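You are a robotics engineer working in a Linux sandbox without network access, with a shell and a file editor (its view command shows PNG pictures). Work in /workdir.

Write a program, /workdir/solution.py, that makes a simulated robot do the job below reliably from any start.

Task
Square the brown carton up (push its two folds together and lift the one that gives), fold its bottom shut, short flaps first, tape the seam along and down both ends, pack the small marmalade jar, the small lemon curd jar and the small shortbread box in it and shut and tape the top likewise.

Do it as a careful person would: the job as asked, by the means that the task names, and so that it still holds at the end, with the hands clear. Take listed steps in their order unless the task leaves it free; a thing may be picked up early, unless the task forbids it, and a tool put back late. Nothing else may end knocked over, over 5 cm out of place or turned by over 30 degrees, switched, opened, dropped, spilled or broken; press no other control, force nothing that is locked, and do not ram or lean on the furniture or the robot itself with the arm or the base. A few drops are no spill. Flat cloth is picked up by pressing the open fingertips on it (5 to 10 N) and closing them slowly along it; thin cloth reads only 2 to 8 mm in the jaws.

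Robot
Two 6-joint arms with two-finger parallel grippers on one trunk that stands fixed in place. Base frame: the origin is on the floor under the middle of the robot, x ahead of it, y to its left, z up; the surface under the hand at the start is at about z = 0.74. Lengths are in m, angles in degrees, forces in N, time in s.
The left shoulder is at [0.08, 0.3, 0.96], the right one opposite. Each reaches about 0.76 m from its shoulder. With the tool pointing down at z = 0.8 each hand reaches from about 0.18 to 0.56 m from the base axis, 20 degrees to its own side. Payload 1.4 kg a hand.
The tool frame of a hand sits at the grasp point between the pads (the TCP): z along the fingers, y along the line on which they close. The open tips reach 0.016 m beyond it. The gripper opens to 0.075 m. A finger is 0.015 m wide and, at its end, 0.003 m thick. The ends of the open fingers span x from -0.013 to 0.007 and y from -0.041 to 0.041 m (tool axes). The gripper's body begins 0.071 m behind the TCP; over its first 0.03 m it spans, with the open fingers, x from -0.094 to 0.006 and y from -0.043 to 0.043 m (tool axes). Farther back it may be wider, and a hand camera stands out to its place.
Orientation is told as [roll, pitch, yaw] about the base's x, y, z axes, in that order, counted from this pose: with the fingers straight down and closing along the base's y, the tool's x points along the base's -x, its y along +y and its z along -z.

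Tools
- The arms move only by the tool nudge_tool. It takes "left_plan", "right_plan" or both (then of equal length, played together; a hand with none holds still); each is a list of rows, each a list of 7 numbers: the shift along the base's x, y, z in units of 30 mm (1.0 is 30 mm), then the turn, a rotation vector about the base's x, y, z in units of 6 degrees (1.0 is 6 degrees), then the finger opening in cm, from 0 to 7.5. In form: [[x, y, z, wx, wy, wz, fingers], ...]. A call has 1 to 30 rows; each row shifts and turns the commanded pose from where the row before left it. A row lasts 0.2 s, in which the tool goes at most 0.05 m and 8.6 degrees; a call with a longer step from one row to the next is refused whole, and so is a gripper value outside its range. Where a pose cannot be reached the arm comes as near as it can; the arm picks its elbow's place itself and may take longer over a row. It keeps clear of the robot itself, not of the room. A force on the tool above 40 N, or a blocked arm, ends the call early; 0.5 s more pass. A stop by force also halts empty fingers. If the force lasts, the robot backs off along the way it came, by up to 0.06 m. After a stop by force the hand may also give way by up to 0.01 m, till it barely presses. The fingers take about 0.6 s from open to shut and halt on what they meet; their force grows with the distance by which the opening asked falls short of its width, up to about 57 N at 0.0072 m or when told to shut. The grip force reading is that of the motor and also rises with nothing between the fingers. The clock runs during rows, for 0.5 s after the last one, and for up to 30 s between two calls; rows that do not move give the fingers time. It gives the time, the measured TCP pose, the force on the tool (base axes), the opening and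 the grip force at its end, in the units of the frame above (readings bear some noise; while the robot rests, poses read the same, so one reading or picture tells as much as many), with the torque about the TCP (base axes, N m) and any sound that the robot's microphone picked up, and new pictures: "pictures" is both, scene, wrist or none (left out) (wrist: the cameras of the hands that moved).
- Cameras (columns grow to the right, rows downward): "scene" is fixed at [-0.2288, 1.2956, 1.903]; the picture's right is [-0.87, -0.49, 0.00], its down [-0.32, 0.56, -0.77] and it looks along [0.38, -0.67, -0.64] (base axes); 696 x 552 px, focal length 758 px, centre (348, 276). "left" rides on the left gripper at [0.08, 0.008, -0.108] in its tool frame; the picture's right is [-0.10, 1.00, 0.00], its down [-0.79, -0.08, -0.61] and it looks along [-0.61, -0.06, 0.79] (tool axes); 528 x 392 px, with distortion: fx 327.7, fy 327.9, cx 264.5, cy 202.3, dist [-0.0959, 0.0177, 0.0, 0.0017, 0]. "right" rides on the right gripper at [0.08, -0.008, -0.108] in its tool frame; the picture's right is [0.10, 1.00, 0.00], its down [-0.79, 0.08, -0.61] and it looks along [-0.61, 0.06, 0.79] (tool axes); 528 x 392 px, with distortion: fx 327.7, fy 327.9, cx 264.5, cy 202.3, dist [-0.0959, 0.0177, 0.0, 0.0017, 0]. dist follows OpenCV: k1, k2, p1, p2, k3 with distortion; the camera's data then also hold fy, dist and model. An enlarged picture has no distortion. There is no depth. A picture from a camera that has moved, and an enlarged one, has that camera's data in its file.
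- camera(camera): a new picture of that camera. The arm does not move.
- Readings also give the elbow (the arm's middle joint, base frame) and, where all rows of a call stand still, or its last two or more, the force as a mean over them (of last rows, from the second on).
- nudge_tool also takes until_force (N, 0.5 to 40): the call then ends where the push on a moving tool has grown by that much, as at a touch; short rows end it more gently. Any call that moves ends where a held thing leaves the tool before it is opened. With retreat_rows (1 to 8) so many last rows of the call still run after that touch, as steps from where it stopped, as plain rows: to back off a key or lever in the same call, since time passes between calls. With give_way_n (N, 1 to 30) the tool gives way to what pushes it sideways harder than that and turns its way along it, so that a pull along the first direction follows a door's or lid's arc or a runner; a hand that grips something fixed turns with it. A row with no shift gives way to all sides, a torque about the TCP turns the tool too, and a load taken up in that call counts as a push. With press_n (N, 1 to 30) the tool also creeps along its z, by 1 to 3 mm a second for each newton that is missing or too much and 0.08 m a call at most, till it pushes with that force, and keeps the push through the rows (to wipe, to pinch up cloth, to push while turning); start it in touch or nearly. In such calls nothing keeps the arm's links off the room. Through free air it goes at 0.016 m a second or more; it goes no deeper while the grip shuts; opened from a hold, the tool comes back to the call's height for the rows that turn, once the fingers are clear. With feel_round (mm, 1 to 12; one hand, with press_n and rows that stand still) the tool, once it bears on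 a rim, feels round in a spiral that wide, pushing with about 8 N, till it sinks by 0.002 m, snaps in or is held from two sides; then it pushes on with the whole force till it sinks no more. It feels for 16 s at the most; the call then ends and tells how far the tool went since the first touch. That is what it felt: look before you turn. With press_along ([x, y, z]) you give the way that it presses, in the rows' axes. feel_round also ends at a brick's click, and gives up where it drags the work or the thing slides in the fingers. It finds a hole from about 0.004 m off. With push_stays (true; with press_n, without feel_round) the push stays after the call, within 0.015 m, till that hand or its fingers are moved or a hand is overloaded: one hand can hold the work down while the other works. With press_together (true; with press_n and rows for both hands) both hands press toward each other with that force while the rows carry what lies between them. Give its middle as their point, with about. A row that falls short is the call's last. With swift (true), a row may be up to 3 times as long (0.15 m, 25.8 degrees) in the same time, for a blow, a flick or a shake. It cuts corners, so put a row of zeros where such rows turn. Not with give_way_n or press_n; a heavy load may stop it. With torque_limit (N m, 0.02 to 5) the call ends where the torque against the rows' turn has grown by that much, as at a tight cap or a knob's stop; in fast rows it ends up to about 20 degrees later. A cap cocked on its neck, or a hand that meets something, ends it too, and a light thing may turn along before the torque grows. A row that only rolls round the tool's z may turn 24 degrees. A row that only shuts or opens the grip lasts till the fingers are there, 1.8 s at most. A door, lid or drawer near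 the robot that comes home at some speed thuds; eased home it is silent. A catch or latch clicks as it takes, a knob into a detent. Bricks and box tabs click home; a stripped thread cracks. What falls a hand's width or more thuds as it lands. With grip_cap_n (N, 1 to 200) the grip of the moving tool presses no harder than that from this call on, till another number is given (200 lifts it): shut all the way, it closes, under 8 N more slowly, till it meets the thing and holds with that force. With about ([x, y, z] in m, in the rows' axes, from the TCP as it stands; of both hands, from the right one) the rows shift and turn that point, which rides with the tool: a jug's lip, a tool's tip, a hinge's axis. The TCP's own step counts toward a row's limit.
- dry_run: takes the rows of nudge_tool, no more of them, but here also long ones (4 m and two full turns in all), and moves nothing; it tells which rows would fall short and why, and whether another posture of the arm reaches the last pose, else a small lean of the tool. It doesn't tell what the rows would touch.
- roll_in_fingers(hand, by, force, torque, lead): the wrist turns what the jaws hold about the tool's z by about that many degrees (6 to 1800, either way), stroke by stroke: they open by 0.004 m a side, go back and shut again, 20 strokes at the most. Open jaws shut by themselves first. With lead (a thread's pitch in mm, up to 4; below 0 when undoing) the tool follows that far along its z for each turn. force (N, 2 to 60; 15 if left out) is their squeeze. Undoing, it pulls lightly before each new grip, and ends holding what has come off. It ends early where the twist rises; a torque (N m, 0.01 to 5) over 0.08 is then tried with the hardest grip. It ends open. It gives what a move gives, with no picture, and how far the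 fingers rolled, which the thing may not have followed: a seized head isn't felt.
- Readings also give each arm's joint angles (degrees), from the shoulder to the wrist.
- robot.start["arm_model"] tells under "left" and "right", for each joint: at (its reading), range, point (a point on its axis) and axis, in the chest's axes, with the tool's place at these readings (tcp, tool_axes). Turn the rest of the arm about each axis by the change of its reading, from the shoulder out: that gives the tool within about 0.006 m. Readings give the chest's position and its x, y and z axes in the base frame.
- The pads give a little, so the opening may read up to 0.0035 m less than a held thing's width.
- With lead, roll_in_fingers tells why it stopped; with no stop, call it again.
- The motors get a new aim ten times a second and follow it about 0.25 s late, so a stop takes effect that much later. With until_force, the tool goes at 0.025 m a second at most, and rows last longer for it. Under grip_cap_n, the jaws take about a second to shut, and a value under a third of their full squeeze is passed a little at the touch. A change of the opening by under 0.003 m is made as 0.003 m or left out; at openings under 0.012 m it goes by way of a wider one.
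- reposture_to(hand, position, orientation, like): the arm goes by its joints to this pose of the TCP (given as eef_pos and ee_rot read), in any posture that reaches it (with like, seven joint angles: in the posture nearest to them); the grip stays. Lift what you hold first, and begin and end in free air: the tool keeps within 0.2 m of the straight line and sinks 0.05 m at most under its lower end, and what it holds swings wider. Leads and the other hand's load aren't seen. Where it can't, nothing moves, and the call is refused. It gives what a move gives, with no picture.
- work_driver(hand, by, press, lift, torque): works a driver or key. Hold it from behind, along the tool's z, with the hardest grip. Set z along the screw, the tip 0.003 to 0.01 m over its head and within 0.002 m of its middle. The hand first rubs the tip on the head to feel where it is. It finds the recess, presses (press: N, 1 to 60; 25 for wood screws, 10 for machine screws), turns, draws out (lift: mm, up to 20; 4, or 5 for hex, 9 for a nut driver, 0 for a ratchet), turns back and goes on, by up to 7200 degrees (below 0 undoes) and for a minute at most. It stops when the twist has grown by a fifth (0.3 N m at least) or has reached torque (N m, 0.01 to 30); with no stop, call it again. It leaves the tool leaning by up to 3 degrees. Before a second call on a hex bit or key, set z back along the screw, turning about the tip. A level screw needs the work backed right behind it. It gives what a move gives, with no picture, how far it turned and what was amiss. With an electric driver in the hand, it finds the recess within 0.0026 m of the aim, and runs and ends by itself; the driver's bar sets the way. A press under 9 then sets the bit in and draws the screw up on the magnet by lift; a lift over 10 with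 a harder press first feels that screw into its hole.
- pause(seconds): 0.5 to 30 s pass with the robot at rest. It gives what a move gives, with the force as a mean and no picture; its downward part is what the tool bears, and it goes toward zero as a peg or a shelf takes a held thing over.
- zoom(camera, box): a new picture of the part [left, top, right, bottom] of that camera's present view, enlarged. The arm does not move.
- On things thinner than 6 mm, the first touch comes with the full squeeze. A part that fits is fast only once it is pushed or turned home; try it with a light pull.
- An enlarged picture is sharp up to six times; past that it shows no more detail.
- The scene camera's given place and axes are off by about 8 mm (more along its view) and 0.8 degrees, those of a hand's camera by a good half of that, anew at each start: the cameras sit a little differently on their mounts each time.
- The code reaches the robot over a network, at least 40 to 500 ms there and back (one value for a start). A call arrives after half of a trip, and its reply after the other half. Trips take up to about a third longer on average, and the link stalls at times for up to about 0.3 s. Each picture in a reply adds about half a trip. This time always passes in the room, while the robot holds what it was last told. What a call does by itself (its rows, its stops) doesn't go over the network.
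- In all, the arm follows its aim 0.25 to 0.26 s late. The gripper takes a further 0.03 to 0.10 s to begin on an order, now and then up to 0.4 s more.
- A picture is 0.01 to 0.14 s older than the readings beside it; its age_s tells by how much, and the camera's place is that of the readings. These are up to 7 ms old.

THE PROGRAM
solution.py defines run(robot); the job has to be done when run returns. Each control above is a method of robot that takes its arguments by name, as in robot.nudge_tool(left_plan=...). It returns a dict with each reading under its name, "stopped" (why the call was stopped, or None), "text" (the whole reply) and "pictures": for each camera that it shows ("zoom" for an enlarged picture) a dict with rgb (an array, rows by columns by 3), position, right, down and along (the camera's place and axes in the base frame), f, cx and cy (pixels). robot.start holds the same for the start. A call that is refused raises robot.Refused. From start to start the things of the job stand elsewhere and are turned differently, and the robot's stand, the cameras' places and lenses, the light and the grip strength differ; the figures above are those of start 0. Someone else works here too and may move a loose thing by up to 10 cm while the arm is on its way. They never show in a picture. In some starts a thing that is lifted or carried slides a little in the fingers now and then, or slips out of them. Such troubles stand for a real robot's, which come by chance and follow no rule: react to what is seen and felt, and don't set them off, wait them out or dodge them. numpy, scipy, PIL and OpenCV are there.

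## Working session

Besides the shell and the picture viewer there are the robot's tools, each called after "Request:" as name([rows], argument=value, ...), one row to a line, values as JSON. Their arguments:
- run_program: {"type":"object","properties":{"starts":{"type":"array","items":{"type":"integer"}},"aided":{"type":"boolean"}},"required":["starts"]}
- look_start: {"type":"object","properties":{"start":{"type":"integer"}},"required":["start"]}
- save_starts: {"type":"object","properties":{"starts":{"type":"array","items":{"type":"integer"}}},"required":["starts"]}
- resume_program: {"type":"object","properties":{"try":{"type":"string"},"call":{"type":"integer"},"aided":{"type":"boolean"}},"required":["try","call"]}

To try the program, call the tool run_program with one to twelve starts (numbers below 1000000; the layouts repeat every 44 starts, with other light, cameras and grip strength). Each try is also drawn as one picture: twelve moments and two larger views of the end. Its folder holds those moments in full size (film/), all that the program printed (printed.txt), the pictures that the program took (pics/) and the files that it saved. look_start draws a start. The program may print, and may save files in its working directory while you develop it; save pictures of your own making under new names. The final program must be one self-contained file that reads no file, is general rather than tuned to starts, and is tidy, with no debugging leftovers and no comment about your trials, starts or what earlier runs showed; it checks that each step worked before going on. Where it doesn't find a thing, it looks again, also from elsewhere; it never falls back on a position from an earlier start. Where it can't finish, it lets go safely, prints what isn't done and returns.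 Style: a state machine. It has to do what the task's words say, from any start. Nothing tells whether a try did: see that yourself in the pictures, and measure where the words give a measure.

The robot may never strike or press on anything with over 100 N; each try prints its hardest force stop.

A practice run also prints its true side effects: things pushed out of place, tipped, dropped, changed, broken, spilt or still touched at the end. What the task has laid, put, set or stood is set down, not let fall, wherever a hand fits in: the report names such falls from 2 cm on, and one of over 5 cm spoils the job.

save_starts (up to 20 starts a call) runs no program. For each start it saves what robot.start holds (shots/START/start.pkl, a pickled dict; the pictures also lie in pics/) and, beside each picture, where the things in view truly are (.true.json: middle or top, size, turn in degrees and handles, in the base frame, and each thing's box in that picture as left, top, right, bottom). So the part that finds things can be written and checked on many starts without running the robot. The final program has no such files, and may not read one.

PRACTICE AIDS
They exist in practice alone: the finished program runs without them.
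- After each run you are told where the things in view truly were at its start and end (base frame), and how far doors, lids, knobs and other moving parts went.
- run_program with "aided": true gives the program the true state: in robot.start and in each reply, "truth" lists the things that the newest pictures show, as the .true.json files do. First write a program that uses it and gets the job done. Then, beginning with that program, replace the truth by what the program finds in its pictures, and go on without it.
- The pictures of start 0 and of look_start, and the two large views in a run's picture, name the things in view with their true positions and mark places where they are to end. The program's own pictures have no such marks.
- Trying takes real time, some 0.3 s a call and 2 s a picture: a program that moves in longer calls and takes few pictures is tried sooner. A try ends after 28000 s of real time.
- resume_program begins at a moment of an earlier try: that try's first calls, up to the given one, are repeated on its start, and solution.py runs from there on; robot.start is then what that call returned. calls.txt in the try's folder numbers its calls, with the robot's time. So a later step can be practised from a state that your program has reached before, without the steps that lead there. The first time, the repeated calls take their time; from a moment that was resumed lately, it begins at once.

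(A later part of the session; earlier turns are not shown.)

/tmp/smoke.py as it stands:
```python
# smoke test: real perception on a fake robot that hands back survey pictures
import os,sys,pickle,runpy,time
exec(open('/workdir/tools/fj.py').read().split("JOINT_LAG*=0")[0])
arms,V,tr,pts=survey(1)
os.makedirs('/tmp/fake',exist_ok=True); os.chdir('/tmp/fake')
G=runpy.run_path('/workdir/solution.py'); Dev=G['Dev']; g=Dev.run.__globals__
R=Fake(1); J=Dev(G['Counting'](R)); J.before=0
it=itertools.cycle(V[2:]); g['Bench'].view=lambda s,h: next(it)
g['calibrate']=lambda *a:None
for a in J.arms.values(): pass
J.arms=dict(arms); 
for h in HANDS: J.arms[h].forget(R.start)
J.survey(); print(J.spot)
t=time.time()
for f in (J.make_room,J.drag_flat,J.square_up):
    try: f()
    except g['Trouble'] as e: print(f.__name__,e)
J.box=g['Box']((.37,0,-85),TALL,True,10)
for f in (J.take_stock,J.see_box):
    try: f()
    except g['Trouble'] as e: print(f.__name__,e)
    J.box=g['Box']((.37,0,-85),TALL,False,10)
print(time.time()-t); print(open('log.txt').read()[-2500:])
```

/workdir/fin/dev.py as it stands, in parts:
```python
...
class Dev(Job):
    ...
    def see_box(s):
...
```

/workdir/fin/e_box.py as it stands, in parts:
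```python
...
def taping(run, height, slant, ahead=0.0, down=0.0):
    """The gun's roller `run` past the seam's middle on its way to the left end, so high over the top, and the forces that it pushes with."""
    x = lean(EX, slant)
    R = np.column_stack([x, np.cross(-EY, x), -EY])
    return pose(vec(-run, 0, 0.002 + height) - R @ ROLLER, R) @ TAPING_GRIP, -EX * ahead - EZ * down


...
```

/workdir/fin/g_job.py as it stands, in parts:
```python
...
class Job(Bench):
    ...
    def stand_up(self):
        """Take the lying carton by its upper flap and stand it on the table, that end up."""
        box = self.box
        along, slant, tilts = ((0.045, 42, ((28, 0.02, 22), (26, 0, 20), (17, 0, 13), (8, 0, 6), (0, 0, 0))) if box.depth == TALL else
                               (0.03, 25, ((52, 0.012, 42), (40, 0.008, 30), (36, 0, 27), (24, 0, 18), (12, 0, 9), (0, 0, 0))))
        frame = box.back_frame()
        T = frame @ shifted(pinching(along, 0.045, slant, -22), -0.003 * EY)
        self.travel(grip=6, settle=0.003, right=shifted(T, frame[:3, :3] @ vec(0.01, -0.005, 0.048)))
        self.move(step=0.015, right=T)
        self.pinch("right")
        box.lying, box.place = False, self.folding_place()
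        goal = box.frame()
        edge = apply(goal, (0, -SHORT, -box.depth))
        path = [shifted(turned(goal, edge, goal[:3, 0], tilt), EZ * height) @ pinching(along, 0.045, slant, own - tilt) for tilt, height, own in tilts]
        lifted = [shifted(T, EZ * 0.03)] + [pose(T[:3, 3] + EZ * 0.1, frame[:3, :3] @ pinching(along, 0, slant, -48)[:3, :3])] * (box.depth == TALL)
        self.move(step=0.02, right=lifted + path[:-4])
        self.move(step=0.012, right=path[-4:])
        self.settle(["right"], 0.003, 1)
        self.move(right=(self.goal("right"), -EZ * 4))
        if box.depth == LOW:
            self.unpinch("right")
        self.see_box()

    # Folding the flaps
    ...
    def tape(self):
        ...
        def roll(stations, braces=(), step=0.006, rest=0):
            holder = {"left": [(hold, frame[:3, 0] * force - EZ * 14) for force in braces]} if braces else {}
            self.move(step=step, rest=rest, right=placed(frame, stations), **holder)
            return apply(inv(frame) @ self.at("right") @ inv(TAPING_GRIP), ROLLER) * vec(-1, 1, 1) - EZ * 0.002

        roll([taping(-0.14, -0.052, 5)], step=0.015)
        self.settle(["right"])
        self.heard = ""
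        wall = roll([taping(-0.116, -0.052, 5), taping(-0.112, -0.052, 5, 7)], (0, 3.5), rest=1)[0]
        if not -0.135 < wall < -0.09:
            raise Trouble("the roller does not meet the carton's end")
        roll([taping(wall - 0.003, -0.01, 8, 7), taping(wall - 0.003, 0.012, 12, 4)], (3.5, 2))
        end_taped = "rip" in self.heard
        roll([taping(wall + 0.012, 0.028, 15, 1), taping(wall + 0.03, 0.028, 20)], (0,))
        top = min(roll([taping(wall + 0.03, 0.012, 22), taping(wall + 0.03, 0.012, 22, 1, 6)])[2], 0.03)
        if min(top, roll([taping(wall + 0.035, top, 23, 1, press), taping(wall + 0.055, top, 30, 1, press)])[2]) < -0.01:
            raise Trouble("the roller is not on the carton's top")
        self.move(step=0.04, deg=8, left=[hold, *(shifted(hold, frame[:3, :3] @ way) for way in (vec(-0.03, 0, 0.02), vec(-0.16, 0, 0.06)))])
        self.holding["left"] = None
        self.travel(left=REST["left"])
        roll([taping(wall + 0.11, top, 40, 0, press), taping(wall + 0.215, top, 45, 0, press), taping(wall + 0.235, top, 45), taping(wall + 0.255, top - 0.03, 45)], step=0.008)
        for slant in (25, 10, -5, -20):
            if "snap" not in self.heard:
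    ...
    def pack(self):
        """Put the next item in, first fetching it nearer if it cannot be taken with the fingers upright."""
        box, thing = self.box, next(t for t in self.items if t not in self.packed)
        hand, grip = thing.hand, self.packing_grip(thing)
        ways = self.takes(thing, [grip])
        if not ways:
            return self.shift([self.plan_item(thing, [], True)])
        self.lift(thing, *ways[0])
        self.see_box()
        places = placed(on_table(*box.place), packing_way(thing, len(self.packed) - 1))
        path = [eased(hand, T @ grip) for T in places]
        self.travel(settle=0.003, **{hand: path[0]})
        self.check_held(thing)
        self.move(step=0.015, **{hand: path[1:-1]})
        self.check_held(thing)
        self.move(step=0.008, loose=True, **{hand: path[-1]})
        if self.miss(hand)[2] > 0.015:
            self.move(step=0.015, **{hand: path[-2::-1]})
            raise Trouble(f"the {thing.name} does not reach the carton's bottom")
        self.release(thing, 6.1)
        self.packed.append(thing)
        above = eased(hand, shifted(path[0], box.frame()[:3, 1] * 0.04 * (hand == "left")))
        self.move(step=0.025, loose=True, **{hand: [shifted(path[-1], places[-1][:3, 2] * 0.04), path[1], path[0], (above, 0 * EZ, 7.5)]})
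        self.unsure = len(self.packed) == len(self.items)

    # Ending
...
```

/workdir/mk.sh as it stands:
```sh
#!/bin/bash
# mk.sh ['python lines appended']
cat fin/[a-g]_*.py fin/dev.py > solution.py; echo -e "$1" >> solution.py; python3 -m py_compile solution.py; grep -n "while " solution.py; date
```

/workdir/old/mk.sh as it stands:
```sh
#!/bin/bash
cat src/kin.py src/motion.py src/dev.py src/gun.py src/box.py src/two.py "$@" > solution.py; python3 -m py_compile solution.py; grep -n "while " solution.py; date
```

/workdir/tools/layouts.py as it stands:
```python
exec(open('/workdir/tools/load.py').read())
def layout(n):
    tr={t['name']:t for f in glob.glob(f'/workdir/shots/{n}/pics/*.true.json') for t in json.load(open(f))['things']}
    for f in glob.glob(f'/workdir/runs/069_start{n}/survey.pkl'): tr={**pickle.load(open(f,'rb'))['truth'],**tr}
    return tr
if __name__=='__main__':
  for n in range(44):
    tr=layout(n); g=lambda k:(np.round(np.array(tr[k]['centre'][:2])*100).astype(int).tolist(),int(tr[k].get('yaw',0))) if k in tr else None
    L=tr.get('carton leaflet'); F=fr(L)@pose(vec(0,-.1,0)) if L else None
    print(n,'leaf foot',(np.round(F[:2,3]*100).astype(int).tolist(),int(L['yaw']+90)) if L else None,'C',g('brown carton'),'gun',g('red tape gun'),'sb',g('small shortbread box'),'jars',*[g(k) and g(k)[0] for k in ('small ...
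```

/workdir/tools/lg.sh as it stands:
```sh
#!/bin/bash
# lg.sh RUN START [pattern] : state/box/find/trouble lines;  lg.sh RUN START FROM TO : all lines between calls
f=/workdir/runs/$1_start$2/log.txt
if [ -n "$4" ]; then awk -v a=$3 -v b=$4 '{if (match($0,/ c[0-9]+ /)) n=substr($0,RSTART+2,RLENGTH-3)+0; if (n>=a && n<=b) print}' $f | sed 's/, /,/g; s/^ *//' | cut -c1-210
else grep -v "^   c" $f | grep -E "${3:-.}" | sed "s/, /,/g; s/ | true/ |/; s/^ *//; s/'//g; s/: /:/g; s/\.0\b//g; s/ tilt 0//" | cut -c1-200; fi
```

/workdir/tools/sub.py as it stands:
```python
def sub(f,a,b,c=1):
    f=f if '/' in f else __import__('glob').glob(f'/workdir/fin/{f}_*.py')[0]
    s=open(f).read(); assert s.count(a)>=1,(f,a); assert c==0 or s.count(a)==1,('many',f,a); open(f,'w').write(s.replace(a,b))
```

```bash
cd /workdir; python3 - <<'EOF'
exec(open('/workdir/tools/sub.py').read())
sub('g','        self.unsure = len(self.packed) == len(self.items)\n','        self.see_box()\n')
EOF
./mk.sh >/dev/null; tools/lg.sh 071 1 182 200 | cut -c1-150; tools/lg.sh 071 1 242 256 | cut -c1-150; tools/lg.sh 071 6 170 200 | grep -n "tape:" | cut -c1-150
```

```text
c182 t286 tape:1633<<module>:74 R[4,-2,5] a1 f[2,2,-9] w22 
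c183 t292 travel:541<tape:1647 R[6,13,0] a4 f[8,1,-3] w22 
c184 t294 tape:1648<<module>:74 R[7,-3,-6] a2 f[0,-1,1] w22 
c185 t294 settle:552<tape:1649 R[2,-1,-8] a1 f[10,0,-5] w22 
c186 t295 settle:552<tape:1649 R[1,1,3] a1 f[0,3,-12] w22 
c187 t297 tape:1651<<module>:74 R[2,-2,4] a1 f[12,-4,-5] w22 L[2,-4,-2] a1 f[-1,4,11] w46 
c188 t303 tape:1654<<module>:74 R[8,-4,-9] a1 f[-5,-7,-8] w22 L[2,-2,-2] a1 f[-2,2,10] w46 heard: rip,rip 
c189 t305 tape:1655<<module>:74 R[6,-1,0] a2 f[0,-3,8] w22 heard: rip 
c190 t307 tape:1656<<module>:74 R[7,-1,1] a2 f[-2,-8,0] w22 
c191 t310 tape:1658<<module>:74 L[5,1,3] a1 f[5,-2,3] w46 
c192 t314 travel:541<tape:1660 L[-2,1,0] a1 f[-5,-4,-4] w46 
c194 t322 tape:1661<<module>:74 R[7,-5,2] a1 f[0,1,0] w22 heard: rip 
c195 t326 tape:1665<<module>:74 R[8,-14,1] a4 f[5,5,0] w22 heard: snap 
c197 t334 travel:541<set_down:1206 R[-11,2,1] a5 f[0,1,-1] w22 
c198 t335 set_down:1210<tape:1666 R[1,-1,7] a2 f[0,0,4] w22 
c199 t336 release:1200<set_down:1211 R[0,-1,0] a2 f[1,-1,5] w22 
c200 t337 fingers:556<release:1201 R[-10,-2,-7] a4 f[-1,2,4] w75 
c242 t410 settle:552<tape:1649 R[3,-2,3] a1 f[8,0,-5] w22 
c243 t411 settle:552<tape:1649 R[1,-1,3] a1 f[10,1,-5] w22 
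c244 t413 tape:1651<<module>:74 R[1,2,3] a1 f[11,-4,-5] w22 L[-8,2,-3] a2 f[-4,3,16] w46 
c245 t419 tape:1654<<module>:74 R[4,2,-8] a1 f[-4,-7,-9] w22 L[-6,4,-3] a2 f[0,-1,18] w46 heard: rip 
c246 t421 tape:1655<<module>:74 R[5,4,1] a1 f[1,-2,7] w22 
c247 t423 tape:1656<<module>:74 R[5,3,1] a2 f[-2,-8,0] w22 
c248 t426 tape:1658<<module>:74 L[-2,-4,3] a1 f[4,-3,3] w46 
c249 t430 travel:541<tape:1660 L[0,3,4] a1 f[-6,-4,-4] w46 
c251 t438 tape:1661<<module>:74 R[4,-1,5] a1 f[1,0,1] w22 
c252 t442 tape:1665<<module>:74 R[9,-16,10] a5 f[5,4,1] w22 
c253 t448 travel:541<set_down:1206 R[-5,1,3] a4 f[0,1,-1] w22 
c254 t449 set_down:1210<tape:1666 R[-1,2,8] a2 f[1,1,3] w22 
c255 t450 release:1200<set_down:1211 R[-3,3,0] a2 f[-1,0,5] w22 
c256 t452 fingers:556<release:1201 R[-11,3,-6] a4 f[-1,1,3] w74 
16:c184 t284 tape:1633<<module>:74 R[7,0,1] a2 f[0,-1,-9] w22 
17:c185 t289 travel:541<tape:1647 R[2,2,1] a0 f[9,0,-2] w22 
18:c186 t290 tape:1648<<module>:74 R[0,-1,0] a1 f[0,-2,2] w22 
19:c187 t292 tape:1651<<module>:74 R[0,4,6] a1 f[8,-3,-2] w22 L[5,-3,-1] a1 f[-3,6,11] w46 
20:c188 t297 tape:1654<<module>:74 R[1,-2,1] a1 f[-6,-6,-7] w22 L[5,-1,-2] a1 f[0,-1,11] w46 heard: rip,rip 
21:c189 t299 tape:1655<<module>:74 R[1,-2,6] a2 f[-1,-2,6] w22 
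22:c190 t302 tape:1656<<module>:74 R[0,0,2] a2 f[-2,-6,-2] w22 heard: rip,rip 
23:c191 t304 tape:1658<<module>:74 L[0,-3,4] a1 f[5,-3,2] w46 
24:c192 t308 travel:541<tape:1660 L[-3,-4,1] a1 f[-7,-4,-4] w46 
25:c194 t316 tape:1661<<module>:74 R[1,-5,14] a2 f[0,1,1] w22 heard: rip 
26:c195 t317 tape:1664<<module>:74 R[2,3,-1] a1 f[2,10,-5] w22 
27:c196 t318 tape:1664<<module>:74 R[-1,2,-1] a1 f[2,8,-4] w22 
28:c197 t320 tape:1664<<module>:74 R[1,4,9] a3 f[3,9,-2] w22 
29:c198 t323 tape:1665<<module>:74 R[3,-7,8] a3 f[5,4,1] w22 heard: snap 
31:c200 t330 set_down:1210<tape:1666 R[4,-2,6] a1 f[1,-1,4] w22 
```

```bash
cd /workdir; python3 - <<'EOF'
exec(open('/workdir/tools/sub.py').read())
sub('g','''        roll([taping(wall - 0.003, -0.01, 8, 7), taping(wall - 0.003, 0.012, 12, 4)], (3.5, 2))
        end_taped = "rip" in self.heard
        roll([taping(wall + 0.012, 0.028, 15, 1), taping(wall + 0.03, 0.028, 20)], (0,))
''','''        roll([taping(wall - 0.003, -0.01, 8, 7), taping(wall - 0.003, 0.012, 12, 4), taping(wall + 0.012, 0.028, 15, 1), taping(wall + 0.03, 0.028, 20)], (3.5, 2, 0))
        end_taped = "rip" in self.heard
''')
EOF
./mk.sh >/dev/null; python3 tools/fj.py 10 4 20 34 2>&1 | cut -c1-400; python3 /tmp/smoke.py 2>&1 | tail -5
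```

```text
== start 10
   square_up 37s [  0.37   0.06 -90.  ] right tape gun -4@square_up:1467 right tape gun -4@square_up:1469
Done.
10 spot 0.7 t 859 calls 358 pics 94 cpu 13 
== start 4
Done.
4 spot 0.67 t 849 calls 349 pics 93 cpu 13 
== start 20
Done.
20 spot 0.6 t 883 calls 363 pics 98 cpu 15 
== start 34
   stand_up 16s [  0.37   0.   -85.  ] right trunk -13@stand_up:1498 right trunk -6@stand_up:1499
Done.
34 spot 0.52 t 860 calls 349 pics 93 cpu 13 
   c31 t78 travel:541<look:1079 L[-2, 6, -1] a2 f[0, 0, 0] w75 R[-1, 3, -1] a1 f[0, 0, 0] w75 
   c32 t79 travel:541<look:1079 L[0, 1, 4] a1 f[0, 0, 0] w75 R[-3, 1, 4] a1 f[0, 0, 0] w75 
   c33 t80 travel:541<look:1079 R[1, 3, -2] a1 f[0, 0, 0] w75 L[2, -1, -1] a1 f[0, 0, 0] w75 
  BOX c33 exp[370, 0][-85, 10, 0, 0, 0, 0] est[395, -73][175, 41, 23, -4, -35, 17] lying sc[0.65, 0.66] 4s | no truth
```

Request:
run_program(starts=[10,4,20,34], aided=true)

```text
start 10: the program ran to its end; ended at 358 s after 206 calls; force stops 0; side effects: none; picture: runs/072_start10/film.png
truly, at the start (base frame, m): brown carton middle [0.44, 0.08, 0.742], turned -89.0 degrees; small marmalade jar middle [0.542, 0.333, 0.771], turned -133.0 degrees; brown carton inside top [0.4, 0.079, 0.813], turned -89.0 degrees; small lemon curd jar middle [0.637, -0.038, 0.771], turned 111.0 degrees; small shortbread box middle [0.524, -0.236, 0.76], turned 161.0 degrees; brown carton left bottom flap middle [0.362, 0.108, 0.748], turned to 0.0 degrees (shut 90.0, open 0.0); brown carton front bottom flap middle [0.358, 0.078, 0.742], turned to 0.0 degrees (shut 90.0, open 0.0); brown carton left wall middle [0.439, 0.11, 0.748], turned to 2.0 degrees (shut 90.0, open 0.0); brown carton left top flap middle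 [0.516, 0.111, 0.748], turned to 0.0 degrees (shut 90.0, open 0.0); brown carton back bottom flap middle [0.361, -0.062, 0.751], turned to 0.0 degrees (shut 90.0, open 0.0); brown carton front top flap middle [0.521, 0.081, 0.742], turned to 0.0 degrees (shut 90.0, open 0.0); brown carton back wall middle [0.442, -0.06, 0.751], turned to 178.0 degrees (shut 90.0, open 0.0); brown carton right bottom flap middle [0.366, -0.092, 0.744], turned to -0.0 degrees (shut 90.0, open 0.0); brown carton right wall middle [0.443, -0.09, 0.744], turned to 2.0 degrees (shut 90.0, open 0.0); red tape gun middle [0.561, -0.406, 0.769], turned 3.0 degrees; brown carton back top flap middle [0.524, -0.058, 0.751], turned to 0.0 degrees (shut 90.0, open 0.0)
truly, at the end (base frame, m): brown carton middle [0.298, 0.0, 0.856], turned -86.0 degrees; small marmalade jar middle [0.542, 0.333, 0.771], turned -133.0 degrees; brown carton inside top [0.37, 0.005, 0.896], turned -86.0 degrees; small lemon curd jar middle [0.637, -0.038, 0.771], turned 111.0 degrees; small shortbread box middle [0.507, -0.416, 0.76], turned -120.0 degrees; red tape gun middle [0.367, -0.413, 0.769], turned 72.0 degrees; brown carton left bottom flap middle [0.363, 0.102, 0.934], turned to 1.4 degrees (shut 90.0, open 0.0); brown carton right bottom flap middle [0.377, -0.101, 0.934], turned to -0.0 degrees (shut 90.0, open 0.0); brown carton left wall middle [0.363, 0.103, 0.856], turned to 86.8 degrees (shut 90.0, open 0.0); brown carton right wall middle [0.377, -0.101, 0.856], turned to 86.8 degrees (shut 90.0, open 0.0); brown carton left top flap middle [0.363, 0.103, 0.779], turned to 0.0 degrees (shut 90.0, open 0.0); brown carton right top flap middle [0.377, -0.101, 0.779], turned to -0.0 degrees (shut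 90.0, open 0.0); brown carton front bottom flap middle [0.298, 0.0, 0.938], turned to 0.2 degrees (shut 90.0, open 0.0); brown carton back bottom flap middle [0.442, 0.002, 0.938], turned to -0.8 degrees (shut 90.0, open 0.0); brown carton front top flap middle [0.298, 0.0, 0.775], turned to -0.2 degrees (shut 90.0, open 0.0); brown carton back wall middle [0.442, 0.002, 0.856], turned to 93.2 degrees (shut 90.0, open 0.0)
truly, parts that move: brown carton left bottom flap turns from 90 (shut) to 0 (open) degrees: 0 at the start, 0 to 7 on the way, 1.4 at the end; brown carton front bottom flap turns from 90 (shut) to 0 (open) degrees: 0 at the start, 0 to 0.2 on the way, 0.2 at the end; brown carton left wall turns from 90 (shut) to 0 (open) degrees: 2 at the start, 2 to 135 on the way, 86.8 at the end; brown carton left top flap turns from 90 (shut) to 0 (open) degrees: 0 at the start, 0 to 0 on the way, 0 at the end; brown carton back bottom flap turns from 90 (shut) to 0 (open) degrees: 0 at the start, -13.3 to 4 on the way, -0.8 at the end; brown carton front top flap turns from 90 (shut) to 0 (open) degrees: 0 at the start, -0.5 to 4.3 on the way, -0.2 at the end; brown carton back wall turns from 90 (shut) to 0 (open) degrees: 178 at the start, 45 to 178 on the way, 93.2 at the end; brown carton right bottom flap turns from 90 (shut) to 0 (open) degrees: -0 at the start, -0 to -0 on the way, -0 at the end
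fold_left: the left flap has not folded
fold_left: the left flap has not folded
fold_left: the left flap has not folded
fold_left: the left flap has not folded
fold_left: the left flap has not folded
Not done: shut and tape the bottom; pack the shortbread box; pack the lemon curd jar; pack the marmalade jar; shut and tape the top; put the tape gun back

start 4: the program ran to its end; ended at 417 s after 235 calls; force stops 0; side effects: gr carton back bottom is still touched; gr carton left bottom is still touched; gr carton front bottom is still touched; picture: runs/072_start4/film.png
truly, at the start (base frame, m): small marmalade jar middle [0.59, 0.251, 0.771], turned 116.0 degrees; brown carton inside top [0.397, 0.168, 0.813], turned -120.0 degrees; small lemon curd jar middle [0.446, 0.413, 0.771], turned 69.0 degrees; small shortbread box middle [0.34, -0.199, 0.76], turned 159.0 degrees; brown carton right bottom flap middle [0.28, 0.039, 0.744], turned to -0.0 degrees (shut 90.0, open 0.0); brown carton right wall middle [0.347, 0.0, 0.744], turned to 2.0 degrees (shut 90.0, open 0.0); brown carton back bottom flap middle [0.291, 0.067, 0.751], turned to 0.0 degrees (shut 90.0, open 0.0); brown carton back wall middle [0.362, 0.027, 0.751], turned to 178.0 degrees (shut 90.0, open 0.0); brown carton right top flap middle [0.414, -0.038, 0.744], turned to -0.0 degrees (shut 90.0, open 0.0); brown carton left bottom flap middle [0.379, 0.213, 0.748], turned to 0.0 degrees (shut 90.0, open 0.0); brown carton back top flap middle [0.432, -0.014, 0.751], turned to 0.0 degrees (shut 90.0, open 0.0); brown carton front bottom flap middle [0.361, 0.189, 0.742], turned to 0.0 degrees (shut 90.0, open 0.0); brown carton left wall middle [0.447, 0.174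, 0.748], turned to 2.0 degrees (shut 90.0, open 0.0); brown carton front top flap middle [0.502, 0.108, 0.742], turned to 0.0 degrees (shut 90.0, open 0.0); brown carton left top flap middle [0.514, 0.136, 0.748], turned to 0.0 degrees (shut 90.0, open 0.0); red tape gun middle [0.425, -0.36, 0.769], turned 10.0 degrees
truly, at the end (base frame, m): brown carton middle [0.287, 0.012, 0.856], turned -46.0 degrees; small marmalade jar middle [0.59, 0.251, 0.771], turned 116.0 degrees; brown carton inside top [0.338, 0.062, 0.896], turned -46.0 degrees; small lemon curd jar middle [0.446, 0.413, 0.771], turned 69.0 degrees; small shortbread box middle [0.266, -0.344, 0.76], turned -118.0 degrees; brown carton left bottom flap middle [0.289, 0.114, 0.882], turned to 117.1 degrees (shut 90.0, open 0.0); brown carton back wall middle [0.387, 0.115, 0.856], turned to 88.2 degrees (shut 90.0, open 0.0); brown carton left wall middle [0.266, 0.136, 0.856], turned to 91.8 degrees (shut 90.0, open 0.0); brown carton back bottom flap middle [0.377, 0.106, 0.935], turned to 21.8 degrees (shut 90.0, open 0.0); brown carton right bottom flap middle [0.383, 0.015, 0.906], turned to 77.4 degrees (shut 90.0, open 0.0); brown carton front bottom flap middle [0.289, 0.014, 0.938], turned to 4.5 degrees (shut 90.0, open 0.0); brown carton front top flap middle [0.287, 0.012, 0.775], turned to 0.3 degrees (shut 90.0, open 0.0); brown carton left top flap middle [0.266, 0.136, 0.779], turned to -0.0 degrees (shut 90.0, open 0.0); brown carton back top flap middle [0.386, 0.115, 0.775], turned to 1.1 degrees (shut 90.0, open 0.0); brown carton right wall middle [0.408, -0.009, 0.856], turned to 91.8 degrees (shut 90.0, open 0.0); brown carton right top flap middle [0.408, -0.009, 0.779],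 turned to 0.2 degrees (shut 90.0, open 0.0)
truly, parts that move: brown carton right bottom flap turns from 90 (shut) to 0 (open) degrees: -0 at the start, -0 to 108.9 on the way, 77.4 at the end; brown carton right wall turns from 90 (shut) to 0 (open) degrees: 2 at the start, 2 to 135 on the way, 91.8 at the end; brown carton back bottom flap turns from 90 (shut) to 0 (open) degrees: 0 at the start, -15.8 to 47 on the way, 21.8 at the end; brown carton back wall turns from 90 (shut) to 0 (open) degrees: 178 at the start, 45 to 178 on the way, 88.2 at the end; brown carton right top flap turns from 90 (shut) to 0 (open) degrees: -0 at the start, -0 to 0.2 on the way, 0.2 at the end; brown carton left bottom flap turns from 90 (shut) to 0 (open) degrees: 0 at the start, 0 to 172 on the way, 117.1 at the end; brown carton back top flap turns from 90 (shut) to 0 (open) degrees: 0 at the start, -1.6 to 8.9 on the way, 1.1 at the end; brown carton front bottom flap turns from 90 (shut) to 0 (open) degrees: 0 at the start, -1.4 to 19.6 on the way, 4.5 at the end
make_room: stopped in row 9 (right hand): the held thing left the tool
make_room: the right hand finds no free way
crease_left: the left flap springs back
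crease_left: the left flap springs back
fold_right: the right flap is not held down
fold_right: the right flap is not held down
fold_long: the long flaps are not both down
stopped in fold_long

start 20: the program ran to its end; ended at 468 s after 250 calls; force stops 0; side effects: none; picture: runs/072_start20/film.png
truly, at the start (base frame, m): brown carton middle [0.334, 0.076, 0.742], turned 14.0 degrees; small marmalade jar middle [0.594, 0.362, 0.771], turned -142.0 degrees; brown carton inside top [0.344, 0.037, 0.813], turned 14.0 degrees; small lemon curd jar middle [0.434, 0.258, 0.771], turned 128.0 degrees; small shortbread box middle [0.416, -0.138, 0.76], turned -28.0 degrees; brown carton left bottom flap middle [0.324, -0.007, 0.748], turned to 0.0 degrees (shut 90.0, open 0.0); brown carton front bottom flap middle [0.355, -0.003, 0.742], turned to 0.0 degrees (shut 90.0, open 0.0); brown carton left wall middle [0.305, 0.068, 0.748], turned to 2.0 degrees (shut 90.0, open 0.0); brown carton left top flap middle [0.286, 0.143, 0.748], turned to 0.0 degrees (shut 90.0, open 0.0); brown carton front top flap middle [0.314, 0.154, 0.742], turned to 0.0 degrees (shut 90.0, open 0.0); brown carton back bottom flap middle [0.49, 0.031, 0.751], turned to 0.0 degrees (shut 90.0, open 0.0); brown carton back wall middle [0.47, 0.11, 0.751], turned to 178.0 degrees (shut 90.0, open 0.0); brown carton right bottom flap middle [0.518, 0.043, 0.744], turned to -0.0 degrees (shut 90.0, open 0.0); brown carton back top flap middle [0.45, 0.189, 0.751], turned to 0.0 degrees (shut 90.0, open 0.0); brown carton right top flap middle [0.48, 0.193, 0.744], turned to -0.0 degrees (shut 90.0, open 0.0)
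truly, at the end (base frame, m): brown carton middle [0.289, 0.0, 0.856], turned -92.0 degrees; brown carton inside top [0.361, -0.003, 0.896], turned -92.0 degrees; small shortbread box middle [0.483, -0.465, 0.76], turned -90.0 degrees; red tape gun middle [0.365, -0.418, 0.769], turned 71.0 degrees; brown carton right bottom flap middle [0.356, -0.111, 0.934], turned to 0.0 degrees (shut 90.0, open 0.0); brown carton right wall middle [0.356, -0.111, 0.856], turned to 85.2 degrees (shut 90.0, open 0.0); brown carton left bottom flap middle [0.365, 0.092, 0.934], turned to 1.5 degrees (shut 90.0, open 0.0); brown carton left wall middle [0.365, 0.093, 0.856], turned to 85.2 degrees (shut 90.0, open 0.0); brown carton right top flap middle [0.356, -0.111, 0.779], turned to 0.0 degrees (shut 90.0, open 0.0); brown carton left top flap middle [0.365, 0.093, 0.779], turned to 0.2 degrees (shut 90.0, open 0.0); brown carton front bottom flap middle [0.289, 0.0, 0.938], turned to 0.1 degrees (shut 90.0, open 0.0); brown carton back bottom flap middle [0.433, -0.017, 0.938], turned to -1.5 degrees (shut 90.0, open 0.0); brown carton back wall middle [0.432, -0.017, 0.856], turned to 94.8 degrees (shut 90.0, open 0.0); brown carton front top flap middle [0.289, 0.0, 0.775], turned to -0.1 degrees (shut 90.0, open 0.0)
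truly, parts that move: brown carton left bottom flap turns from 90 (shut) to 0 (open) degrees: 0 at the start, 0 to 9.6 on the way, 1.5 at the end; brown carton front bottom flap turns from 90 (shut) to 0 (open) degrees: 0 at the start, -0.1 to 0.1 on the way, 0.1 at the end; brown carton left wall turns from 90 (shut) to 0 (open) degrees: 2 at the start, 2 to 135 on the way, 85.2 at the end; brown carton left top flap turns from 90 (shut) to 0 (open) degrees: 0 at the start, -1.2 to 0.4 on the way, 0.2 at the end; brown carton front top flap turns from 90 (shut) to 0 (open) degrees: 0 at the start, -0.8 to 4.1 on the way, -0.1 at the end; brown carton back bottom flap turns from 90 (shut) to 0 (open) degrees: 0 at the start, -14.8 to 2.7 on the way, -1.5 at the end; brown carton back wall turns from 90 (shut) to 0 (open) degrees: 178 at the start, 45 to 178 on the way, 94.8 at the end; brown carton right bottom flap turns from 90 (shut) to 0 (open) degrees: -0 at the start, -0.2 to -0 on the way, 0 at the end
fold_left: the left flap has not folded
fold_left: the left flap has not folded
fold_left: the left flap has not folded
fold_left: the left flap has not folded
fold_left: the left flap has not folded
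Not done: shut and tape the bottom; pack the shortbread box; pack the lemon curd jar; pack the marmalade jar; shut and tape the top; put the tape gun back

start 34: the program ran to its end; ended at 334 s after 210 calls; force stops 0; side effects: none; picture: runs/072_start34/film.png
truly, at the start (base frame, m): brown carton middle [0.297, 0.253, 0.742], turned -78.0 degrees; small marmalade jar middle [0.447, 0.391, 0.771], turned -84.0 degrees; brown carton inside top [0.258, 0.245, 0.813], turned -78.0 degrees; small lemon curd jar middle [0.269, 0.426, 0.771], turned 154.0 degrees; small shortbread box middle [0.285, -0.059, 0.76], turned 86.0 degrees; brown carton back bottom flap middle [0.246, 0.099, 0.751], turned to 0.0 degrees (shut 90.0, open 0.0); brown carton back wall middle [0.326, 0.116, 0.751], turned to 178.0 degrees (shut 90.0, open 0.0); brown carton back top flap middle [0.405, 0.132, 0.751], turned to 0.0 degrees (shut 90.0, open 0.0); brown carton left wall middle [0.291, 0.282, 0.748], turned to 2.0 degrees (shut 90.0, open 0.0); brown carton left top flap middle [0.367, 0.298, 0.748], turned to 0.0 degrees (shut 90.0, open 0.0); brown carton left bottom flap middle [0.215, 0.266, 0.748], turned to 0.0 degrees (shut 90.0, open 0.0); brown carton front top flap middle [0.377, 0.269, 0.742], turned to 0.0 degrees (shut 90.0, open 0.0); brown carton front bottom flap middle [0.217, 0.236, 0.742], turned to 0.0 degrees (shut 90.0, open 0.0); carton leaflet middle [0.638, 0.051, 0.873], turned -97.0 degrees; red tape gun middle [0.361, -0.318, 0.769], turned 6.0 degrees
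truly, at the end (base frame, m): brown carton middle [0.303, 0.01, 0.856], turned -86.0 degrees; small marmalade jar middle [0.463, 0.399, 0.771], turned -86.0 degrees; brown carton inside top [0.374, 0.015, 0.896], turned -86.0 degrees; small lemon curd jar middle [0.269, 0.426, 0.771], turned 154.0 degrees; small shortbread box middle [0.487, -0.472, 0.76], turned 33.0 degrees; red tape gun middle [0.361, -0.4, 0.769], turned 42.0 degrees; brown carton left bottom flap middle [0.368, 0.111, 0.934], turned to 1.5 degrees (shut 90.0, open 0.0); brown carton left wall middle [0.368, 0.112, 0.856], turned to 86.3 degrees (shut 90.0, open 0.0); brown carton right bottom flap middle [0.381, -0.091, 0.934], turned to 0.0 degrees (shut 90.0, open 0.0); brown carton right wall middle [0.381, -0.091, 0.856], turned to 86.3 degrees (shut 90.0, open 0.0); brown carton left top flap middle [0.368, 0.112, 0.779], turned to 0.0 degrees (shut 90.0, open 0.0); brown carton right top flap middle [0.381, -0.091, 0.779], turned to -0.0 degrees (shut 90.0, open 0.0); brown carton front bottom flap middle [0.303, 0.01, 0.938], turned to 0.1 degrees (shut 90.0, open 0.0); brown carton back bottom flap middle [0.447, 0.011, 0.938], turned to -1.8 degrees (shut 90.0, open 0.0); brown carton front top flap middle [0.302, 0.01, 0.775], turned to -0.3 degrees (shut 90.0, open 0.0); brown carton back wall middle [0.446, 0.011, 0.856], turned to 93.7 degrees (shut 90.0, open 0.0)
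truly, parts that move: brown carton back bottom flap turns from 90 (shut) to 0 (open) degrees: 0 at the start, -15.6 to 1.5 on the way, -1.8 at the end; brown carton back wall turns from 90 (shut) to 0 (open) degrees: 178 at the start, 45 to 178 on the way, 93.7 at the end; brown carton back top flap turns from 90 (shut) to 0 (open) degrees: 0 at the start, 0 to 2.5 on the way, 1 at the end; brown carton left wall turns from 90 (shut) to 0 (open) degrees: 2 at the start, 2 to 135 on the way, 86.3 at the end; brown carton left top flap turns from 90 (shut) to 0 (open) degrees: 0 at the start, 0 to 0 on the way, 0 at the end; brown carton left bottom flap turns from 90 (shut) to 0 (open) degrees: 0 at the start, 0 to 7.5 on the way, 1.5 at the end; brown carton front top flap turns from 90 (shut) to 0 (open) degrees: 0 at the start, -1.8 to 3.1 on the way, -0.3 at the end; brown carton front bottom flap turns from 90 (shut) to 0 (open) degrees: 0 at the start, 0 to 0.1 on the way, 0.1 at the end
fold_left: the left flap has not folded
fold_left: the left flap has not folded
fold_left: the left flap has not folded
fold_left: the left flap has not folded
fold_left: the left flap has not folded
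Not done: shut and tape the bottom; pack the shortbread box; pack the lemon curd jar; pack the marmalade jar; shut and tape the top; put the tape gun back
```

```bash
cd /workdir; for s in 10 20 34; do echo "--- $s"; tools/lg.sh 072 $s | grep -A14 "stand_up" | cut -c1-200 | head -14; done; echo --- 4;  tools/lg.sh 072 4 | cut -c1-200 | tail -42
```

```text
--- 10
== c90 t147 real264 stand_up
BOX c101 exp[370,0][-85,10,0,2,-8,1] est[366,18][-87,9,8,-2,6,-1]  sc[0.96] 4s | M[370,12,858] yaw -85 tilt 91 wall 83.7 {l:0,r:-0,f:0.2,b:1.2}
== c101 t170 real298 fold_left
BOX c112 exp[365,6][-87,0,53,-2,6,-1] est[364,11][-85,4,2,3,5,2]  sc[0.94] 7s | M[368,10,856] yaw -85 tilt 90 wall 85 {l:1.4,r:-0,f:0.2,b:0.3}
!! TROUBLE fold_left the left flap has not folded [fold_left:1559]
== c114 t197 real344 take_stock
BOX c117 exp[364,11][-85,4,2,3,5,2] est[365,13][-85,6,3,2,4,2]  sc[0.94] 6s | M[368,10,856] yaw -85 tilt 90 wall 85 {l:1.4,r:-0,f:0.2,b:0.3}
== c117 t200 real351 fold_left
BOX c122 exp[370,0][-85,6,3,2,4,0] est[365,9][-83,7,4,2,4,2]  sc[0.97] 2s | M[368,7,858] yaw -83 tilt 90 wall 84 {l:1.4,r:-0,f:0.2,b:1.7}
BOX c133 exp[366,-1][-83,0,53,2,4,2] est[367,-4][-85,4,2,3,4,3]  sc[0.95] 8s | M[371,-6,856] yaw -85 tilt 90 wall 85.1 {l:1.4,r:-0,f:0.2,b:0.7}
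!! TROUBLE fold_left the left flap has not folded [fold_left:1559]
== c135 t236 real410 take_stock
BOX c138 exp[367,-4][-85,4,2,3,4,3] est[369,-4][-85,5,2,4,4,3]  sc[0.95] 6s | M[371,-6,856] yaw -85 tilt 90 wall 85.1 {l:1.4,r:-0,f:0.2,b:0.7}
== c138 t239 real416 fold_left
--- 20
== c136 t242 real391 stand_up
BOX c147 exp[370,0][-85,9,0,-2,-7,1] est[366,17][-84,11,1,2,5,-2]  sc[0.96] 4s | M[370,13,857] yaw -84 tilt 90 wall 81.2 {l:0.2,r:0,f:0.1,b:0.7}
== c147 t267 real425 fold_left
BOX c158 exp[366,4][-84,0,53,2,5,-2] est[368,9][-86,4,3,3,4,0]  sc[0.95] 8s | M[370,8,856] yaw -85 tilt 90 wall 84.9 {l:1.4,r:0,f:0.1,b:-1.5}
!! TROUBLE fold_left the left flap has not folded [fold_left:1559]
== c160 t296 real473 take_stock
BOX c163 exp[368,9][-86,4,3,3,4,0] est[370,9][-86,4,6,4,2,1]  sc[0.95] 7s | M[370,8,856] yaw -85 tilt 90 wall 84.9 {l:1.4,r:0,f:0.1,b:-1.5}
== c163 t300 real480 fold_left
BOX c168 exp[370,0][-85,4,6,4,2,0] est[369,12][-84,7,0,3,4,3]  sc[0.97] 2s | M[370,10,857] yaw -84 tilt 90 wall 83.3 {l:1.4,r:0,f:0.1,b:1.6}
BOX c179 exp[369,3][-84,0,53,3,4,3] est[371,-7][-82,0,2,8,3,1]  sc[0.95] 8s | M[372,0,856] yaw -86 tilt 90 wall 85 {l:1.4,r:0,f:0.1,b:-1.3}
!! TROUBLE fold_left the left flap has not folded [fold_left:1559]
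== c181 t337 real537 take_stock
BOX c184 exp[371,-7][-82,0,2,8,3,1] est[370,-2][-87,2,4,5,4,0]  sc[0.95] 5s | M[372,0,856] yaw -86 tilt 90 wall 85 {l:1.4,r:0,f:0.1,b:-1.3}
== c184 t340 real543 fold_left
--- 34
== c98 t148 real274 stand_up
BOX c109 exp[370,0][-85,11,-3,0,0,1] est[366,12][-84,10,5,-5,2,0]  sc[0.96] 4s | M[369,14,857] yaw -84 tilt 90 wall 83 {l:0,r:0,f:0.1,b:0.4}
== c109 t168 real307 fold_left
BOX c120 exp[366,-1][-84,0,53,-5,2,0] est[366,1][-79,0,0,4,9,0]  sc[0.92] 7s | M[370,10,856] yaw -84 tilt 90 wall 84.5 {l:1.5,r:0,f:0.1,b:-1.8}
!! TROUBLE fold_left the left flap has not folded [fold_left:1559]
== c122 t194 real348 take_stock
BOX c125 exp[366,1][-79,0,0,4,9,0] est[368,12][-84,5,1,0,3,-2]  sc[0.91] 6s | M[370,10,856] yaw -84 tilt 90 wall 84.5 {l:1.5,r:0,f:0.1,b:-1.8}
== c125 t196 real355 fold_left
BOX c132 exp[370,0][-85,5,1,0,3,0] est[370,1][-82,6,3,2,2,2]  sc[0.96] 2s | M[370,9,857] yaw -84 tilt 90 wall 84.3 {l:1.4,r:0,f:0.1,b:0.6}
BOX c141 exp[371,-6][-82,0,53,2,2,2] est[372,0][-86,7,-5,4,4,-2]  sc[0.93] 8s | M[374,3,856] yaw -86 tilt 90 wall 84.5 {l:1.5,r:0,f:0.1,b:-1.9}
!! TROUBLE fold_left the left flap has not folded [fold_left:1559]
== c143 t228 real409 take_stock
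BOX c146 exp[372,0][-86,7,-5,4,4,-2] est[373,0][-86,8,-4,-1,4,-3]  sc[0.93] 5s | M[374,3,856] yaw -86 tilt 90 wall 84.5 {l:1.5,r:0,f:0.1,b:-1.9}
== c146 t231 real414 fold_left
--- 4
FIND c52 shortbread box [331,-200] -> [330,-196] -22 share 0.75 | [340,-199,760] 159 0
== c61 t99 real182 drag_flat
FIND c64 carton [390,93] -> [392,88] -121 share 0.92 | [432,148,742] -120 0
FIND c73 carton [415,0] -> [406,8] -95 share 0.94 | [419,78,742] -95 0
== c73 t118 real214 square_up
FIND c75 carton [406,8] -> [406,8] -95 share 0.94 | [419,78,742] -95 0
BOX c96 exp[373,63][-94,10,1,5,-2,11] est[372,61][-94,9,1,5,4,11] lying sc[0.93] 2s | M[426,56,812] yaw -94 wall 80.2 {l:0,r:-0,f:0.1,b:0}
== c96 t156 real281 stand_up
BOX c105 exp[370,0][-85,9,1,5,4,11] est[376,24][-84,13,-2,-2,0,-33]  sc[0.96] 5s | M[375,28,858] yaw -84 tilt 90 wall 77 {l:0,r:-0,f:0.1,b:1.1}
== c105 t176 real315 fold_left
BOX c116 exp[375,7][-84,0,53,-2,0,-33] est[372,18][-82,9,40,-5,2,-5]  sc[0.92] 8s | M[377,14,856] yaw -82 tilt 90 wall 85.3 {l:42.6,r:-0,f:-0.6,b:-2.2}
== c116 t196 real352 crease_left
BOX c125 exp[372,18][-82,9,90,-5,2,-5] est[380,16][-79,9,50,-8,1,-5]  sc[0.91] 5s | M[384,12,856] yaw -79 tilt 90 wall 84.5 {l:149.7,r:-0,f:-1.4,b:-2.2}
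!! TROUBLE crease_left the left flap springs back [crease_left:1573]
== c127 t219 real380 take_stock
BOX c130 exp[380,16][-79,9,50,-8,1,-5] est[380,16][-79,9,50,-7,1,-4]  sc[0.9] 6s | M[384,12,856] yaw -79 tilt 90 wall 84.5 {l:149.7,r:-0,f:-1.4,b:-2.2}
== c130 t222 real387 crease_left
BOX c139 exp[380,16][-79,9,90,-7,1,-4] est[383,16][-78,9,71,-7,2,-4]  sc[0.89] 6s | M[386,13,856] yaw -78 tilt 90 wall 84.4 {l:150.6,r:-0,f:-1.4,b:-2.2}
!! TROUBLE crease_left the left flap springs back [crease_left:1573]
== c141 t246 real413 take_stock
BOX c144 exp[383,16][-78,9,71,-7,2,-4] est[383,16][-77,9,49,-8,2,-4]  sc[0.89] 6s | M[386,13,856] yaw -78 tilt 90 wall 84.4 {l:150.6,r:-0,f:-1.4,b:-2.2}
== c144 t248 real419 crease_left
BOX c153 exp[383,16][-77,9,90,-8,2,-4] est[387,25][-75,8,146,-5,1,-5]  sc[0.91] 6s | M[391,23,856] yaw -76 tilt 90 wall 84.2 {l:151.5,r:-0,f:-1.4,b:-2.2}
== c153 t265 real440 fold_right
BOX c161 exp[370,0][-85,8,146,-5,1,0] est[368,12][-85,0,142,4,4,-3]  sc[0.97] 4s | M[376,5,857] yaw -84 tilt 90 wall 88.4 {l:100,r:-0,f:-1.3,b:1.9}
BOX c170 exp[385,-50][-70,0,142,88,4,40] est[388,-38][-70,0,102,32,6,44]  sc[0.97] 8s | M[394,-42,857] yaw -69 tilt 90 wall 89.9 {l:99.9,r:86.4,f:-0.7,b:46.2}
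!! TROUBLE fold_right the right flap is not held down [fold_right:1603]
== c174 t307 real508 take_stock
BOX c177 exp[388,-38][-70,0,102,32,6,44] est[385,-41][-67,3,62,54,4,23]  sc[0.94] 5s | M[390,-44,856] yaw -67 tilt 90 wall 90.2 {l:99.9,r:81.7,f:-0.7,b:23.3}
== c177 t310 real514 fold_right
BOX c185 exp[370,0][-85,3,62,54,4,0] est[368,5][-88,-1,50,52,29,-7]  sc[0.97] 3s | M[378,-4,861] yaw -84 tilt 94 wall 91 {l:99.8,r:60.1,f:-0.7,b:7.6}
BOX c192 exp[385,-50][-70,-1,50,88,29,40] est[416,-48][-64,-1,39,8,77,27]  sc[0.97] 5s | M[398,-65,871] yaw -67 tilt 81 wall 92.8 {l:99.8,r:77.3,f:-1.1,b:26.8}
!! TROUBLE fold_right the right flap is not held down [fold_right:1603]
== c197 t352 real574 take_stock
BOX c200 exp[416,-48][-64,-1,39,8,77,27] est[402,-52][-55,3,95,69,2,16]  sc[0.95] 5s | M[405,-52,856] yaw -55 tilt 90 wall 92.6 {l:99.6,r:69.2,f:-1.2,b:15.1}
== c200 t355 real579 fold_right
BOX c208 exp[370,0][-85,3,95,69,2,0] est[379,18][-86,-2,101,59,5,-1]  sc[0.97] 4s | M[386,8,858] yaw -84 tilt 90 wall 91 {l:99.6,r:53.8,f:-1.2,b:6.2}
BOX c217 exp[385,-50][-70,-2,101,88,5,40] est[384,-34][-68,-2,101,90,6,44]  sc[0.97] 5s | M[392,-36,857] yaw -69 tilt 90 wall 87.2 {l:99.6,r:88.5,f:-1,b:45.8}
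== c217 t386 real633 fold_long
BOX c235 exp[384,-34][-68,-2,101,90,90,90] est[333,71][-50,-2,39,14,9,45]  sc[0.81,0.96] 10s | M[337,64,856] yaw -46 tilt 90 wall 91.8 {l:117.1,r:77.4,f:4.5,b:21.8}
!! TROUBLE fold_long the long flaps are not both down [fold_long:1640]
== end 689
```

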